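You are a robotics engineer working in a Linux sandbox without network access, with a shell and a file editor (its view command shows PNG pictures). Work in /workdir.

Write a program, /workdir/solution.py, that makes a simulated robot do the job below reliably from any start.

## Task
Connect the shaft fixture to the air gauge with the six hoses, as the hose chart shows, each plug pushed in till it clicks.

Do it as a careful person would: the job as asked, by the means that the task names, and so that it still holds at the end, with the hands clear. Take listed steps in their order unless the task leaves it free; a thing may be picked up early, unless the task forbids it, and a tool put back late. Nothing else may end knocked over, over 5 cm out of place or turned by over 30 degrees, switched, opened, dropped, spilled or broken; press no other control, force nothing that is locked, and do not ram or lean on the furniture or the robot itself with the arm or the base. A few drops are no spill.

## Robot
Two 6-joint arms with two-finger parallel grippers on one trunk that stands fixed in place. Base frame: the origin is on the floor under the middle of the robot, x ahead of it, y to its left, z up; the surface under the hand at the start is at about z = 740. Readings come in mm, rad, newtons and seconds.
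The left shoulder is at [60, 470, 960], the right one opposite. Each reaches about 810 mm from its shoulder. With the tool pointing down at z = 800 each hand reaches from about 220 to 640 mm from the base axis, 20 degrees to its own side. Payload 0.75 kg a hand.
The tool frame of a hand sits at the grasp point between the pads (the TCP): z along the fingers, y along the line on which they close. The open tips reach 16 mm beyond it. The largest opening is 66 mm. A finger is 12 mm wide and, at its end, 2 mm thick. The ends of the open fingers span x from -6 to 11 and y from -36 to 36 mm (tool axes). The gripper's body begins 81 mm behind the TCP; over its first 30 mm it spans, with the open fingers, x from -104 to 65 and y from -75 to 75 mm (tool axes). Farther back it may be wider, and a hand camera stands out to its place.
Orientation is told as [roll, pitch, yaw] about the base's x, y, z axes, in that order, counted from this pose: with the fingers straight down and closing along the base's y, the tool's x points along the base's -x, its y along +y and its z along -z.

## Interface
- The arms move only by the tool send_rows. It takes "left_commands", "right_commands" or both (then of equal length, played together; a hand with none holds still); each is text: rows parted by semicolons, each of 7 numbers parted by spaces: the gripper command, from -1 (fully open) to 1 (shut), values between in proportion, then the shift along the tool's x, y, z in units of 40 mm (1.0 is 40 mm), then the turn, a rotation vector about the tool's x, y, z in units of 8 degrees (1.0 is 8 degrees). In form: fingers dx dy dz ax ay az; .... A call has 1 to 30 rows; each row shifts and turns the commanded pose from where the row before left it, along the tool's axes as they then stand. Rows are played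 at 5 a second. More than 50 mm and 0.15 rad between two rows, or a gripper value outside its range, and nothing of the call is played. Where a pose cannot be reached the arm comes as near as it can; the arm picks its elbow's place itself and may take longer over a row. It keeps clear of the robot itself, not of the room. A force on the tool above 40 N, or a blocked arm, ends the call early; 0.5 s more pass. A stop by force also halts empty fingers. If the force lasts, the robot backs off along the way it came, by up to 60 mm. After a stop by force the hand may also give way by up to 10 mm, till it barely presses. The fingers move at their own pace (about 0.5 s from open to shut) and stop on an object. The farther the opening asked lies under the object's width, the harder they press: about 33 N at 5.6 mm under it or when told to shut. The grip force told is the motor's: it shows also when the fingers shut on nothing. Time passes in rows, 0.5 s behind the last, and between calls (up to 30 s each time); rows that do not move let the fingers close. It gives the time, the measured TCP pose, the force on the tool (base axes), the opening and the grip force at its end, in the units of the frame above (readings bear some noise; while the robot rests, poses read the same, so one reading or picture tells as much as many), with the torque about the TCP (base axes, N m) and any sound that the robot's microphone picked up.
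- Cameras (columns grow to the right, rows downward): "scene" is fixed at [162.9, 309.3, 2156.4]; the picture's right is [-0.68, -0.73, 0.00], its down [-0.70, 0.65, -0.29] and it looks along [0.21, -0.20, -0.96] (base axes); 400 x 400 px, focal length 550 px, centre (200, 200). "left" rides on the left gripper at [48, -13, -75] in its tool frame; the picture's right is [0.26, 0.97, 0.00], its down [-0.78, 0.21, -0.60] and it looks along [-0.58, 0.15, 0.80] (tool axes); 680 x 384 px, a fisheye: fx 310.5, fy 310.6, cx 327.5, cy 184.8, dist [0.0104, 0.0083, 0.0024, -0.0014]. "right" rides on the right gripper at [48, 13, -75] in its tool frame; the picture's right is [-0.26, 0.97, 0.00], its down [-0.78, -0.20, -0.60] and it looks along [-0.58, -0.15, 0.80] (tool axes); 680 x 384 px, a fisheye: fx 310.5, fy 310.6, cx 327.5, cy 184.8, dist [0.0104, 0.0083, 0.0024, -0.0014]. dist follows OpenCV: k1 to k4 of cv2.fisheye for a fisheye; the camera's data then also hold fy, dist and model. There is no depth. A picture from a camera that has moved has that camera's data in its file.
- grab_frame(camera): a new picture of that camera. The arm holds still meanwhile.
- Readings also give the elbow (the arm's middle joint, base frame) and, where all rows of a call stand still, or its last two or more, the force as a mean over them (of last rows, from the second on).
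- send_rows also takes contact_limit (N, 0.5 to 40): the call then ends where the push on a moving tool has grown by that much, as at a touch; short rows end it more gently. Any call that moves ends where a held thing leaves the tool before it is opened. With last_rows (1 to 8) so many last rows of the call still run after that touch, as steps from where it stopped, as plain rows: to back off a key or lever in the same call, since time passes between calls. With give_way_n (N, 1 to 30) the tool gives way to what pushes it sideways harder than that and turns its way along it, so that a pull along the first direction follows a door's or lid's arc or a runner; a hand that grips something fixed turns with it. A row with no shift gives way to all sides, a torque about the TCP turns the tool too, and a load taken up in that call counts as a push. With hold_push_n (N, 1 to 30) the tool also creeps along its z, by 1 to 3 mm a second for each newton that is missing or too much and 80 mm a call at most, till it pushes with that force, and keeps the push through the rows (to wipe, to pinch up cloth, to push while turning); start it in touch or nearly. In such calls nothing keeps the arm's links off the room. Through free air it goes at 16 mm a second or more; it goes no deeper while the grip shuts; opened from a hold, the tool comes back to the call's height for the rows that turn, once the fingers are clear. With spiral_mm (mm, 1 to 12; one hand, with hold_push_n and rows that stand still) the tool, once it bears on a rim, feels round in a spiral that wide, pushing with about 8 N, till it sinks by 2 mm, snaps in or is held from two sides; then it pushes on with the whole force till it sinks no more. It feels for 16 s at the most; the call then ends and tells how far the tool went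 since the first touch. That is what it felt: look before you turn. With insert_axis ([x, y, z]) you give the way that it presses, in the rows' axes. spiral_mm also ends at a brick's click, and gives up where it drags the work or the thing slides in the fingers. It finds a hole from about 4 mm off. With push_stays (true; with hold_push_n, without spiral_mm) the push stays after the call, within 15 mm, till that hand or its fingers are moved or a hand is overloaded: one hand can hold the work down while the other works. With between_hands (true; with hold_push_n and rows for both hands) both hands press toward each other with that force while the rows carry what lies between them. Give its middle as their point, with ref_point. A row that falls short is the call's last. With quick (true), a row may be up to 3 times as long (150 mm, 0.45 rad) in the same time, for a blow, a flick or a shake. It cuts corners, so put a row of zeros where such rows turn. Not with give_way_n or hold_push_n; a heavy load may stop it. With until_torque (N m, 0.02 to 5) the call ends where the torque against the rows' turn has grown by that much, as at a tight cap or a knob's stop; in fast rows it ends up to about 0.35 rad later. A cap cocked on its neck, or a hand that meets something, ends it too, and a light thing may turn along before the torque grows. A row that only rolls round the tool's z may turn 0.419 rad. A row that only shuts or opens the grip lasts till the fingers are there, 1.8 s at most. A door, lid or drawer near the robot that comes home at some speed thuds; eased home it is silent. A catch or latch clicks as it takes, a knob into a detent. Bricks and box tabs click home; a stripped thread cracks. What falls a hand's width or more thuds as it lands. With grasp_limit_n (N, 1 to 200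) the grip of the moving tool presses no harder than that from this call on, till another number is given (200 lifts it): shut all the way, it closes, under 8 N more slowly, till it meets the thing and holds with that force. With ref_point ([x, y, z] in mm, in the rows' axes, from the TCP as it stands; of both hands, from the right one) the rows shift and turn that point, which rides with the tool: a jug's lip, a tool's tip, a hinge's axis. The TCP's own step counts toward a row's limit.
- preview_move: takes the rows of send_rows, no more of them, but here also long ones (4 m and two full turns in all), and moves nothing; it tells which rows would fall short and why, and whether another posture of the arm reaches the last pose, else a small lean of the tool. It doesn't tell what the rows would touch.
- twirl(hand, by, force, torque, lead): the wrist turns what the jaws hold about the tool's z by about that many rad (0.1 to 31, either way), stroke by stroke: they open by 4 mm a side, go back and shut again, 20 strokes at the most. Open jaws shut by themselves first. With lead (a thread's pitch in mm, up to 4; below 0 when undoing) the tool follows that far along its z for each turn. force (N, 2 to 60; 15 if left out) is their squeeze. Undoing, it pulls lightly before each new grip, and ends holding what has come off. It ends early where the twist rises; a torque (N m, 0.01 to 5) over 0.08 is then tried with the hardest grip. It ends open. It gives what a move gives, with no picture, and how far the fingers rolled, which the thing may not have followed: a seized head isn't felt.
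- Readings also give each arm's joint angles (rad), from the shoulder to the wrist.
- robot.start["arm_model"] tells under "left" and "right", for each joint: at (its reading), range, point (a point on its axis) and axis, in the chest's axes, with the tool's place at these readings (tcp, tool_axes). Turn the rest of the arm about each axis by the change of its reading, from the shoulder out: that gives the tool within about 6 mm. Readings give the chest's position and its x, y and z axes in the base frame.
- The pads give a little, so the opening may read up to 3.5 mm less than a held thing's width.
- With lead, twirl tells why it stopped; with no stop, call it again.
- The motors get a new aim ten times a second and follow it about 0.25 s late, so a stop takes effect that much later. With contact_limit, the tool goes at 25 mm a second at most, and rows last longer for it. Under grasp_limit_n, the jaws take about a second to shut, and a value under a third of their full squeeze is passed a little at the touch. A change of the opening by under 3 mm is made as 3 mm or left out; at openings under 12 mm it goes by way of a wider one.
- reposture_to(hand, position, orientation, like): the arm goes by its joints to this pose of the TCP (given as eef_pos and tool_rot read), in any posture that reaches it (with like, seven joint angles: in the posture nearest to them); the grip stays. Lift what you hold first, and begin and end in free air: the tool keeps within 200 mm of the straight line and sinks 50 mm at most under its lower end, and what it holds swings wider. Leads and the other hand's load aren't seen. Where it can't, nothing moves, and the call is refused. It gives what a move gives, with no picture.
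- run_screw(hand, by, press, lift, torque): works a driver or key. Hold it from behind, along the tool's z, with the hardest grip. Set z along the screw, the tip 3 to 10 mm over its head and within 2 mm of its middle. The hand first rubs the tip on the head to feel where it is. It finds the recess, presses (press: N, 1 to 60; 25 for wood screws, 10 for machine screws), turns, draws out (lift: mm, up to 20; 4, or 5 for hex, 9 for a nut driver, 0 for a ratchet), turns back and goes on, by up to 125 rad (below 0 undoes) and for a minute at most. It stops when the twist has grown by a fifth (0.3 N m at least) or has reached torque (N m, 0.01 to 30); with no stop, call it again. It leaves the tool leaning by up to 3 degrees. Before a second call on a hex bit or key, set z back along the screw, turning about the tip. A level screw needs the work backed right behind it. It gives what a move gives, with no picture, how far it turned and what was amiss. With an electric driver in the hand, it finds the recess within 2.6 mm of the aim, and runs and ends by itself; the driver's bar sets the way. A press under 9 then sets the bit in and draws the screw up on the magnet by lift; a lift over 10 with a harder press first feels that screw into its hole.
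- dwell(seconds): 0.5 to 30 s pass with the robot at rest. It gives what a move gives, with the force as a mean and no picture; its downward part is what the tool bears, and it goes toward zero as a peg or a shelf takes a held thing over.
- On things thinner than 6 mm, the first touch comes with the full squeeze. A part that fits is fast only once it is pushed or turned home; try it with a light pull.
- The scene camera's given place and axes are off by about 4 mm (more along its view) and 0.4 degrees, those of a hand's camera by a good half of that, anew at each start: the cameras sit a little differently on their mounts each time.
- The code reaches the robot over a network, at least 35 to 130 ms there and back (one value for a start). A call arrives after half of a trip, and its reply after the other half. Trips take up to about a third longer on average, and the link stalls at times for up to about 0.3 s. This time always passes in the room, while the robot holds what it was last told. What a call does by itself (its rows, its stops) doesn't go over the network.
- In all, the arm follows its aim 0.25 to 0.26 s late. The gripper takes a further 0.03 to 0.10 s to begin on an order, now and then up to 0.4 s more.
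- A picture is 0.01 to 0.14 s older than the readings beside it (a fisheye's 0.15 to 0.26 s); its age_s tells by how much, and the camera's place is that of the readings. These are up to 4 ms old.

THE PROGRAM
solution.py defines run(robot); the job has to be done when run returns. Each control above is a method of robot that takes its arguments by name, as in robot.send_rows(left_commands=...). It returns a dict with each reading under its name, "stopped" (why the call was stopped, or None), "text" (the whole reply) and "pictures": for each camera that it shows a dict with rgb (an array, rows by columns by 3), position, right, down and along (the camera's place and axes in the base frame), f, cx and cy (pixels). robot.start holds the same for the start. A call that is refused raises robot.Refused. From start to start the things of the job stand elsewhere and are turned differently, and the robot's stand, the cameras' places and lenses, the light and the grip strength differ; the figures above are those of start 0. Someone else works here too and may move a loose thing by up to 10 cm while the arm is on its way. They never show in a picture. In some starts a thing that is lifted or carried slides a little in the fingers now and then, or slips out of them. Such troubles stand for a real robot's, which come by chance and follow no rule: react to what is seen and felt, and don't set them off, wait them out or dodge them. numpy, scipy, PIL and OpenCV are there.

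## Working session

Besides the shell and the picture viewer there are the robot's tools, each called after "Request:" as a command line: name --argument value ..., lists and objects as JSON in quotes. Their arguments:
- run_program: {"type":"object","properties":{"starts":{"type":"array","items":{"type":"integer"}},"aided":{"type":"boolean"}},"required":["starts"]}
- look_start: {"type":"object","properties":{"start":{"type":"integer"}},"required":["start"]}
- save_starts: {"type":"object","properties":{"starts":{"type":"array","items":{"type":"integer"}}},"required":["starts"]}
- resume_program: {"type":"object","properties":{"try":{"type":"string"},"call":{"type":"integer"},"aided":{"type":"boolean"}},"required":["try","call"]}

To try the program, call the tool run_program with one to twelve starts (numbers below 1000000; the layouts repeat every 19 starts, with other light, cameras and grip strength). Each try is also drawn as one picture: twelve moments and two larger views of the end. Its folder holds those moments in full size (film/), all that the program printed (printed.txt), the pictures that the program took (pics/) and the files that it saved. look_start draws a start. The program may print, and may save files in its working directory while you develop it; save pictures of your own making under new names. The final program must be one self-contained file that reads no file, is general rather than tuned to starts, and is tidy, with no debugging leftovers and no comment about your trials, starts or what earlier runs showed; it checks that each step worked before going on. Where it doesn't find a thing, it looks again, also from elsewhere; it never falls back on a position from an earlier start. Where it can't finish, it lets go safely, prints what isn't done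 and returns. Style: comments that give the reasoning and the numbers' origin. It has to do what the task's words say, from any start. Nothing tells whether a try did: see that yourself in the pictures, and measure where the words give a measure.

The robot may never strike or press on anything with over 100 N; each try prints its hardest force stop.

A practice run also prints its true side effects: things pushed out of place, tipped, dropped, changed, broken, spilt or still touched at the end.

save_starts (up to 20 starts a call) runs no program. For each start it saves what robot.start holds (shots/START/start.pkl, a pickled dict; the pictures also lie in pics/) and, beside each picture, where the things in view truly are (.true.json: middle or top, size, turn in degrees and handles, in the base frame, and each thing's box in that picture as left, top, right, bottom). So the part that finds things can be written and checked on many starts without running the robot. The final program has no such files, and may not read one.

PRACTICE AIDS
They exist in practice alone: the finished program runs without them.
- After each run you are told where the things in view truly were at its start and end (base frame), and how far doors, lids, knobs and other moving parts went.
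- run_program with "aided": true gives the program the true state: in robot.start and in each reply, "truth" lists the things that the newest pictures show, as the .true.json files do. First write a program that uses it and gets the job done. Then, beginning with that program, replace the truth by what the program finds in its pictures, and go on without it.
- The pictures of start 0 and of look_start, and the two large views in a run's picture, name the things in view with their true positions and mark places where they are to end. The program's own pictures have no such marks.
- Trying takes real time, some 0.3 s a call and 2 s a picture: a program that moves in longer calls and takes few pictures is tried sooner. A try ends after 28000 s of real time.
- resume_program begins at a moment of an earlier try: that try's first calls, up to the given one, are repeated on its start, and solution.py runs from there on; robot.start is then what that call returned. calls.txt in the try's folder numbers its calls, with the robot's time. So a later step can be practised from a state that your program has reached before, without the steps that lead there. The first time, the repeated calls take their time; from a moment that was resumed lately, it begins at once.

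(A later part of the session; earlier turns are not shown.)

```bash
cd /workdir && cat src/20_survey.py
```

```text
# ==================================================================================================
# Finding the sockets, and calibrating the arms on them
# ==================================================================================================

def socket_pattern(step):
    """A socket's yellowness: a hexagon 19 mm across the flats round a 9 mm hole."""
    fine = step / 4
    n = (2 * round(13 / step) + 1) * 4
    u, v = np.meshgrid(*[(np.arange(n) - (n - 1) / 2) * fine] * 2)
    ring = (np.maximum(np.abs(u), np.abs(u) / 2 + np.abs(v) * 0.866) < 9.5) & (np.hypot(u, v) > 4.6)
    small = cv2.resize(ring.astype(np.float32), (n // 4, n // 4), interpolation=cv2.INTER_AREA)
    return cv2.GaussianBlur(small, (0, 0), 0.6 / step)


def yellowness(rgb):
    """Red less blue: high on brass, about 0 on both blocks' faces and in the holes."""
    rgb = rgb.astype(np.float32)
    return rgb[..., 0] - rgb[..., 2]


def peak(score):
    """Column and row of a map's maximum, to a fraction of a cell; None on the map's rim."""
    row, col = np.unravel_index(np.argmax(score), score.shape)
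    if not (0 < row < score.shape[0] - 1 and 0 < col < score.shape[1] - 1):
        return None

    def vertex(a, b, c):
        return 0.5 * (a - c) / (a - 2 * b + c - 1e-9)
    return np.array([col + vertex(*score[row, col - 1:col + 2]), row + vertex(*score[row - 1:row + 2, col])])


def is_brass_ring(view, centre, across):
    """Tells a socket from a label with a round letter: brass has hardly any blue in it."""
    angles = np.arange(12)[None, :, None] * np.pi / 6
    ring = view.sample(centre + 7.2 * (np.cos(angles) * across + np.sin(angles) * UP))[0]
    red, _, blue = np.median(ring, axis=0)
    return blue < 0.5 * red


def socket_candidates(view):
    """Points that look like a socket, at the distance that their size suggests. The picture is
    laid flat on upright planes from 110 to 390 mm away; on the right one the pattern fits."""
    pattern, image, found = socket_pattern(1.5), yellowness(view.rgb), []
    ahead = unit(view.R[:, 2] * [1, 1, 0])
    for distance in 110 * 1.17 ** np.arange(9):
        centre = view.p + ahead * distance
        centre[2] = SOCKET_Z
        grid = plane_grid(centre, np.cross(ahead, UP), -UP, 1.3 * distance, 110, 1.5)
        flat = view.sample(grid, image)
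        score = cv2.matchTemplate(flat, pattern, cv2.TM_CCOEFF_NORMED)
        depth = cv2.matchTemplate(flat, pattern - pattern.mean(), cv2.TM_CCORR) / (pattern.var() * pattern.size)
        best = (score == cv2.dilate(score, np.ones((9, 9)))) & (score > 0.62) & (depth > 14)
        for row, col in zip(*np.nonzero(best)):
            point = grid[row + len(pattern) // 2, col + len(pattern) // 2]
            if is_brass_ring(view, point, np.cross(ahead, UP)):
                found.append((score[row, col], point))
    kept = []
    for _, point in sorted(found, key=lambda f: -f[0]):
        reach = np.linalg.norm(point - view.p)
        if all(np.linalg.norm(unit(point - view.p) - unit(k - view.p)) > 8 / reach for k in kept):
            kept.append(point)
    return np.array(kept).reshape(-1, 3)


def socket_rows(view):
    """Runs of three or more evenly spaced sockets, each as points from left to right."""
    spots = socket_candidates(view)
    rays, reach = unit(spots - view.p), np.linalg.norm(spots - view.p, axis=1)
    rows = []
    for mid in range(len(spots)):
        near = [i for i in range(len(spots)) if i != mid and np.linalg.norm(rays[i] - rays[mid]) < 50 / reach[mid]]
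        for a in near:
            for b in near:
                if rays[a, 1] <= rays[b, 1]:
                    continue
                # The middle one is the mean of its neighbours, and these are two pitches apart.
                (s, t), *_ = np.linalg.lstsq(np.c_[rays[a], rays[b]], 2 * rays[mid], rcond=None)
                if min(s, t) <= 0:
                    continue
                scale = 2 * PITCH / np.linalg.norm(s * rays[a] - t * rays[b])
                line = np.r_[scale * rays[mid], unit(t * rays[b] - s * rays[a])]
                if abs(np.log(scale / reach[mid])) < 0.3 and line[4] < -0.7:
                    rows.append(grow_row(line, rays))
    kept = []
    for members, points in sorted(rows, key=lambda r: -len(r[0])):
        if len(members) >= 3 and not any(set(members) & set(m) for m, _ in kept):
            kept.append((members, points))
    return [view.p + points for _, points in kept]


def block_name(view, row):
    """The fixture's face is dark blue; the gauge's is about as light as its labels."""
    between = (row[1:] + row[:-1])[None] / 2
    face = np.median(view.sample(between + 12 * UP)[0], axis=0)
    across = unit(row[-1] - row[0])
    label = np.median(view.sample(row[None] + 24 * UP + 8 * across)[0], axis=0)
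    return "fixture" if face[0] < 0.62 * label[0] else "gauge"


def grow_row(line, rays):
    """Extend a line (point, direction) pitch by pitch over the rays that lie on it."""
    steps, members = [], []
    for step in (0, 1, -1, 2, -2, 3, -3, 4, -4):
        point = line[:3] + step * PITCH * line[3:]
        miss = np.linalg.norm(np.cross(rays, point), axis=1)
        if miss.min() > 3.0 or (step and step - np.sign(step) not in steps):
            continue
        steps.append(step)
        members.append(int(miss.argmin()))
        if len(steps) >= 3:
            def misses(x):
                points = x[:3] + np.outer(steps, unit(x[3:])) * PITCH
                return np.r_[(unit(points) - rays[members]).ravel() * 300, np.linalg.norm(x[3:]) - 1]
            line = least_squares(misses, line).x
            line[3:] = unit(line[3:])
    return members, line[:3] + np.outer(sorted(steps), line[3:]) * PITCH


class Survey:
    """Where the sockets are, and how the arms' readings differ from the truth.

    The readings' error behaves like a constant offset of each joint plus an offset of the
    camera on its mount. Both are fitted, with the places of the two blocks, to all sockets
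    seen so far. The layout of x: per arm 6 joint offsets, 3 mount shifts and 3 mount turns;
    per block x, y of its middle and its yaw; then the height of the sockets.
    """
    ARM = {"left": 0, "right": 12}
    BLOCK = {"fixture": 24, "gauge": 27}
    HEIGHT = 30

    def __init__(self, chains):
        self.chains = chains
        # How far each number may be off. The robot's description gives 2 to 6 degrees for the tool,
        # which the light wrist joints account for the most, and some mm and 0.3 degrees for a camera.
        arm = np.r_[np.radians([1.5, 0.5, 0.4, 2.5, 2.5, 2.5]), [3.0] * 3, np.radians([0.3] * 3)]
        self.spread = np.r_[arm, arm, [1e3, 1e3, 1.0] * 2, 0.3]
        self.x = np.zeros(len(self.spread))
        self.x[self.HEIGHT] = SOCKET_Z
        self.prior = self.x.copy()
        self.known = set()
        self.filled = {}        # (block, index) -> colour of the plug in that socket
        self.sightings = []
        self.anchors = {}

    def offsets(self, hand):
        return self.x[self.ARM[hand]:][:6]

    def block(self, name):
        """Middle of a block's row of sockets, and the direction in which plugs go in."""
        x, y, yaw = self.x[self.BLOCK[name]:][:3]
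        return np.array([x, y, self.x[self.HEIGHT]]), heading(yaw)

    def socket(self, name, index):
        middle, inward = self.block(name)
        return middle + np.cross(inward, UP) * PITCH * (index - 2.5)

    def body(self, name):
        """A block with its base plate, measured in the pictures; x runs inward from the face."""
        middle, inward = self.block(name)
        sizes = [((0, 130), 107, (-45, 38)), ((-4, 140), 119, (-45, -39))]
        if name == "gauge":
            sizes.append(((92, 170), 110, (-45, 300)))
        return [box(middle, inward, *size) for size in sizes]

    def obstacles(self):
        """The blocks, and the plugs in them with the first 20 mm of hose, which hardly gives way."""
        mouths = [(self.socket(*socket), self.block(socket[0])[1]) for socket in self.filled]
        plugs = [Solid([*box(mouth, inward, (-38, 0), 8, (-8, 8)).corners, mouth - 58 * inward])
                 for mouth, inward in mouths]
        return plugs + [part for name in sorted(self.known) for part in self.body(name)]

    def place(self, view):
        """Give a hand's view its true place, and the true tool pose at that moment."""
        x = self.x[self.ARM[view.hand]:][:12]
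        chain = self.chains[view.hand]
        read_p, read_R, _, _ = chain.forward(view.q)
        p, R, view.joint_points, view.joint_axes = chain.forward(view.q + x[:6])
        change = R @ read_R.T
        view.p = p + change @ (view.told_p - read_p) + R @ x[6:9]
        view.R = turn(R @ x[9:12]) @ change @ view.told_R
        view.tool_R = change @ view.told_R @ view.mount_R.T
        view.tool_p = view.p - view.tool_R @ (view.mount_p + x[6:9])
        return view

    def anchor(self, view):
        """Tie the camera's mount to the fingertips that it sees; tells whether they were clear."""
        shift, strength = fit_edges(view, lambda p, R: finger_edges(view, p, R),
                                    lambda x: (view.tool_p + view.tool_R @ x, view.tool_R), np.zeros(3), [3.5] * 3)
        if strength < 0.65:
            return False
        jac = np.zeros((3, len(self.x)))
        arm = self.ARM[view.hand]
        jac[:, arm + 6:arm + 12] = np.c_[np.eye(3), np.cross(np.eye(3), FINGERTIP - view.mount_p).T]
        self.anchors[view.hand] = jac, jac @ self.x - shift
        self.fit()
        return True

    def adopt(self, name, points, view):
        """Take in a view of a block's whole row, which leaves no doubt which socket is which;
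        tells whether a closer measurement bore it out."""
        if name not in self.known:
            across = points[-1] - points[0]
            start = self.BLOCK[name]
            self.x[start:start + 3] = self.prior[start:start + 3] = \
                *points.mean(0)[:2], np.arctan2(across[0], -across[1])
        self.add(view, [(name, i, pixel) for i, pixel in enumerate(view.project(points))])
        self.sightings.pop()
        if self.observe(view, name, 4, least=4):
            self.known.add(name)
            return True
        self.fit()
        return False

    def row_shift(self, view, name):
        """How far from its expected place a row of empty sockets shows. That may be more than
        half a pitch at first, so a place in plain view that has no socket counts against a shift.
        None if a shift by one more pitch fits about as well, as when the fingers hide both ends."""
        (middle, inward), reach, pattern = self.block(name), 36, socket_pattern(1.0)
        across, rim = np.cross(inward, UP), len(pattern) // 2
        grid = plane_grid(middle, across, -UP, 2.5 * PITCH + reach + rim, reach + rim, 1.0)
        score = cv2.matchTemplate(view.sample(grid, yellowness(view.rgb)), pattern, cv2.TM_CCOEFF_NORMED)
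        plain = cv2.erode((view.shows(grid) & ~view.behind_fingers(grid, 1.0)).astype(np.uint8), np.ones_like(pattern))
        hit = ramp(cv2.blur(cv2.dilate(score, np.ones((9, 9))), (5, 5)), 0.55, 0.85)
        votes = hit - (1 - hit) * plain[rim:-rim, rim:-rim]
        v, u = np.mgrid[-reach:reach + 1, -reach:reach + 1]
        total = sum(votes[:, round(i * PITCH):][:, :2 * reach + 1] for i in range(6)) - (u ** 2 + v ** 2) / 45 ** 2
        best = np.unravel_index(total.argmax(), total.shape)
        rival = total[np.abs(u - u[best]) > PITCH / 2].max()
        return u[best] * across - v[best] * UP if total[best] > rival + 0.3 else None

    def measure(self, view, name, index, reach, shift=0.0):
        """Pixel of a socket, sought within `reach` mm of where it should be; None if hidden."""
        inward, step = self.block(name)[1], 0.5
        centre = self.socket(name, index) + shift
        if unit(centre - view.p) @ inward < 0.55:
            return None
        pattern = socket_pattern(step)
        across = np.cross(inward, UP)
        flat = view.sample(plane_grid(centre, across, -UP, 13 + reach, 13 + reach, step), yellowness(view.rgb))
        score = cv2.matchTemplate(flat, pattern, cv2.TM_CCOEFF_NORMED)
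        spot = peak(score)
        if spot is None or score.max() < 0.8:
            return None
        u, v = (spot - (len(score) - 1) / 2) * step
        return view.project(centre + u * across - v * UP)

    def observe(self, view, name, reach, least=1, shift=0.0):
        """Add the empty sockets of a block that a view shows; tells whether there were enough."""
        seen = [(name, i, self.measure(view, name, i, reach, shift)) for i in range(6) if (name, i) not in self.filled]
        seen = [s for s in seen if s[2] is not None]
        if len(seen) >= least:
            self.add(view, seen)
        return len(seen) >= least

    def add(self, view, seen):
        self.sightings.append((view.without_picture(), seen))
        self.fit()
        self.place(view)

    def misfit(self, hand):
        """In pixels, for the worst of an arm's views: about 1 at most if all is well."""
        return max(np.sqrt(np.mean(self._linearise(self.place(view), seen)[2] ** 2))
                   for view, seen in self.sightings if view.hand == hand)

    def forget(self, hand):
        """Drop all that one arm has seen of the sockets."""
        self.sightings = [(view, seen) for view, seen in self.sightings if view.hand != hand]
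        self.known = {name for _, seen in self.sightings for name, _, _ in seen}
        self.fit()

    def fit(self):
        """Gauss-Newton with priors. A view's errors are partly shared by its points: the
        model of the arm is good to about 0.35 mm and 0.07 degrees, a point to 0.3 pixels."""
        wobble = np.r_[[0.35] * 3, np.radians([0.07] * 3)]
        for _ in range(4):
            normal = np.diag(self.spread ** -2.0)
            pull = (self.prior - self.x) / self.spread ** 2
            for jac, value in self.anchors.values():
                normal += jac.T @ jac / 0.4 ** 2
                pull += jac.T @ (value - jac @ self.x) / 0.4 ** 2
            for view, seen in self.sightings:
                self.place(view)
                jac, shared, miss = self._linearise(view, seen)
                noise = shared * wobble ** 2 @ shared.T
                weight = np.linalg.inv(noise + 0.3 ** 2 * np.eye(len(miss)))
                if self.sightings[-1][0] is not view:
                    weight /= max(1.0, miss @ weight @ miss / (4 * len(miss)))
                normal += jac.T @ weight @ jac
                pull += jac.T @ weight @ miss
            self.x += np.linalg.solve(normal, pull)

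    def _linearise(self, view, seen):
        points = np.array([self.socket(name, i) for name, i, _ in seen])
        pixels = view.project(points)
        by_point = np.stack([(view.project(points + 0.01 * e) - pixels) / 0.01 for e in np.eye(3)], -1)
        by_turn = np.cross(by_point, (points - view.p)[:, None])
        jac = np.zeros((len(seen), 2, len(self.x)))
        arm = self.ARM[view.hand]
        jac[..., arm:arm + 6] = by_turn @ view.joint_axes.T \
            - by_point @ np.cross(view.joint_axes, view.p - view.joint_points).T
        jac[..., arm + 6:arm + 9] = -by_point @ view.tool_R
        jac[..., arm + 9:arm + 12] = by_turn @ view.tool_R
        jac[..., self.HEIGHT] = by_point[..., 2]
        for k, (name, i, _) in enumerate(seen):
            start = self.BLOCK[name]
            jac[k, :, start:start + 2] = by_point[k, :, :2]
            jac[k, :, start + 2] = by_point[k] @ self.block(name)[1] * PITCH * (i - 2.5)
        miss = np.array([pixel for _, _, pixel in seen]) - pixels
        return jac.reshape(-1, len(self.x)), np.concatenate([by_point, by_turn], -1).reshape(-1, 6), miss.ravel()


class HandView(Camera):
    """A hand camera's picture with the arm's readings; Survey.place gives it its true place."""

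    def __init__(self, data, hand, q, width, mount):
        super().__init__(data)
        self.hand, self.q, self.width = hand, q, width
        self.told_p, self.told_R = self.p, self.R
        self.mount_p, self.mount_R = mount

    def without_picture(self):
        light = copy.copy(self)
        light.rgb = light.log_rgb = None
        return light

    def behind_fingers(self, points, margin):
        eye, points = (self.p - self.tool_p) @ self.tool_R, (points - self.tool_p) @ self.tool_R
        return np.any([part.hides(eye, points, margin) for part in fingers(round(self.width))], axis=0)
```

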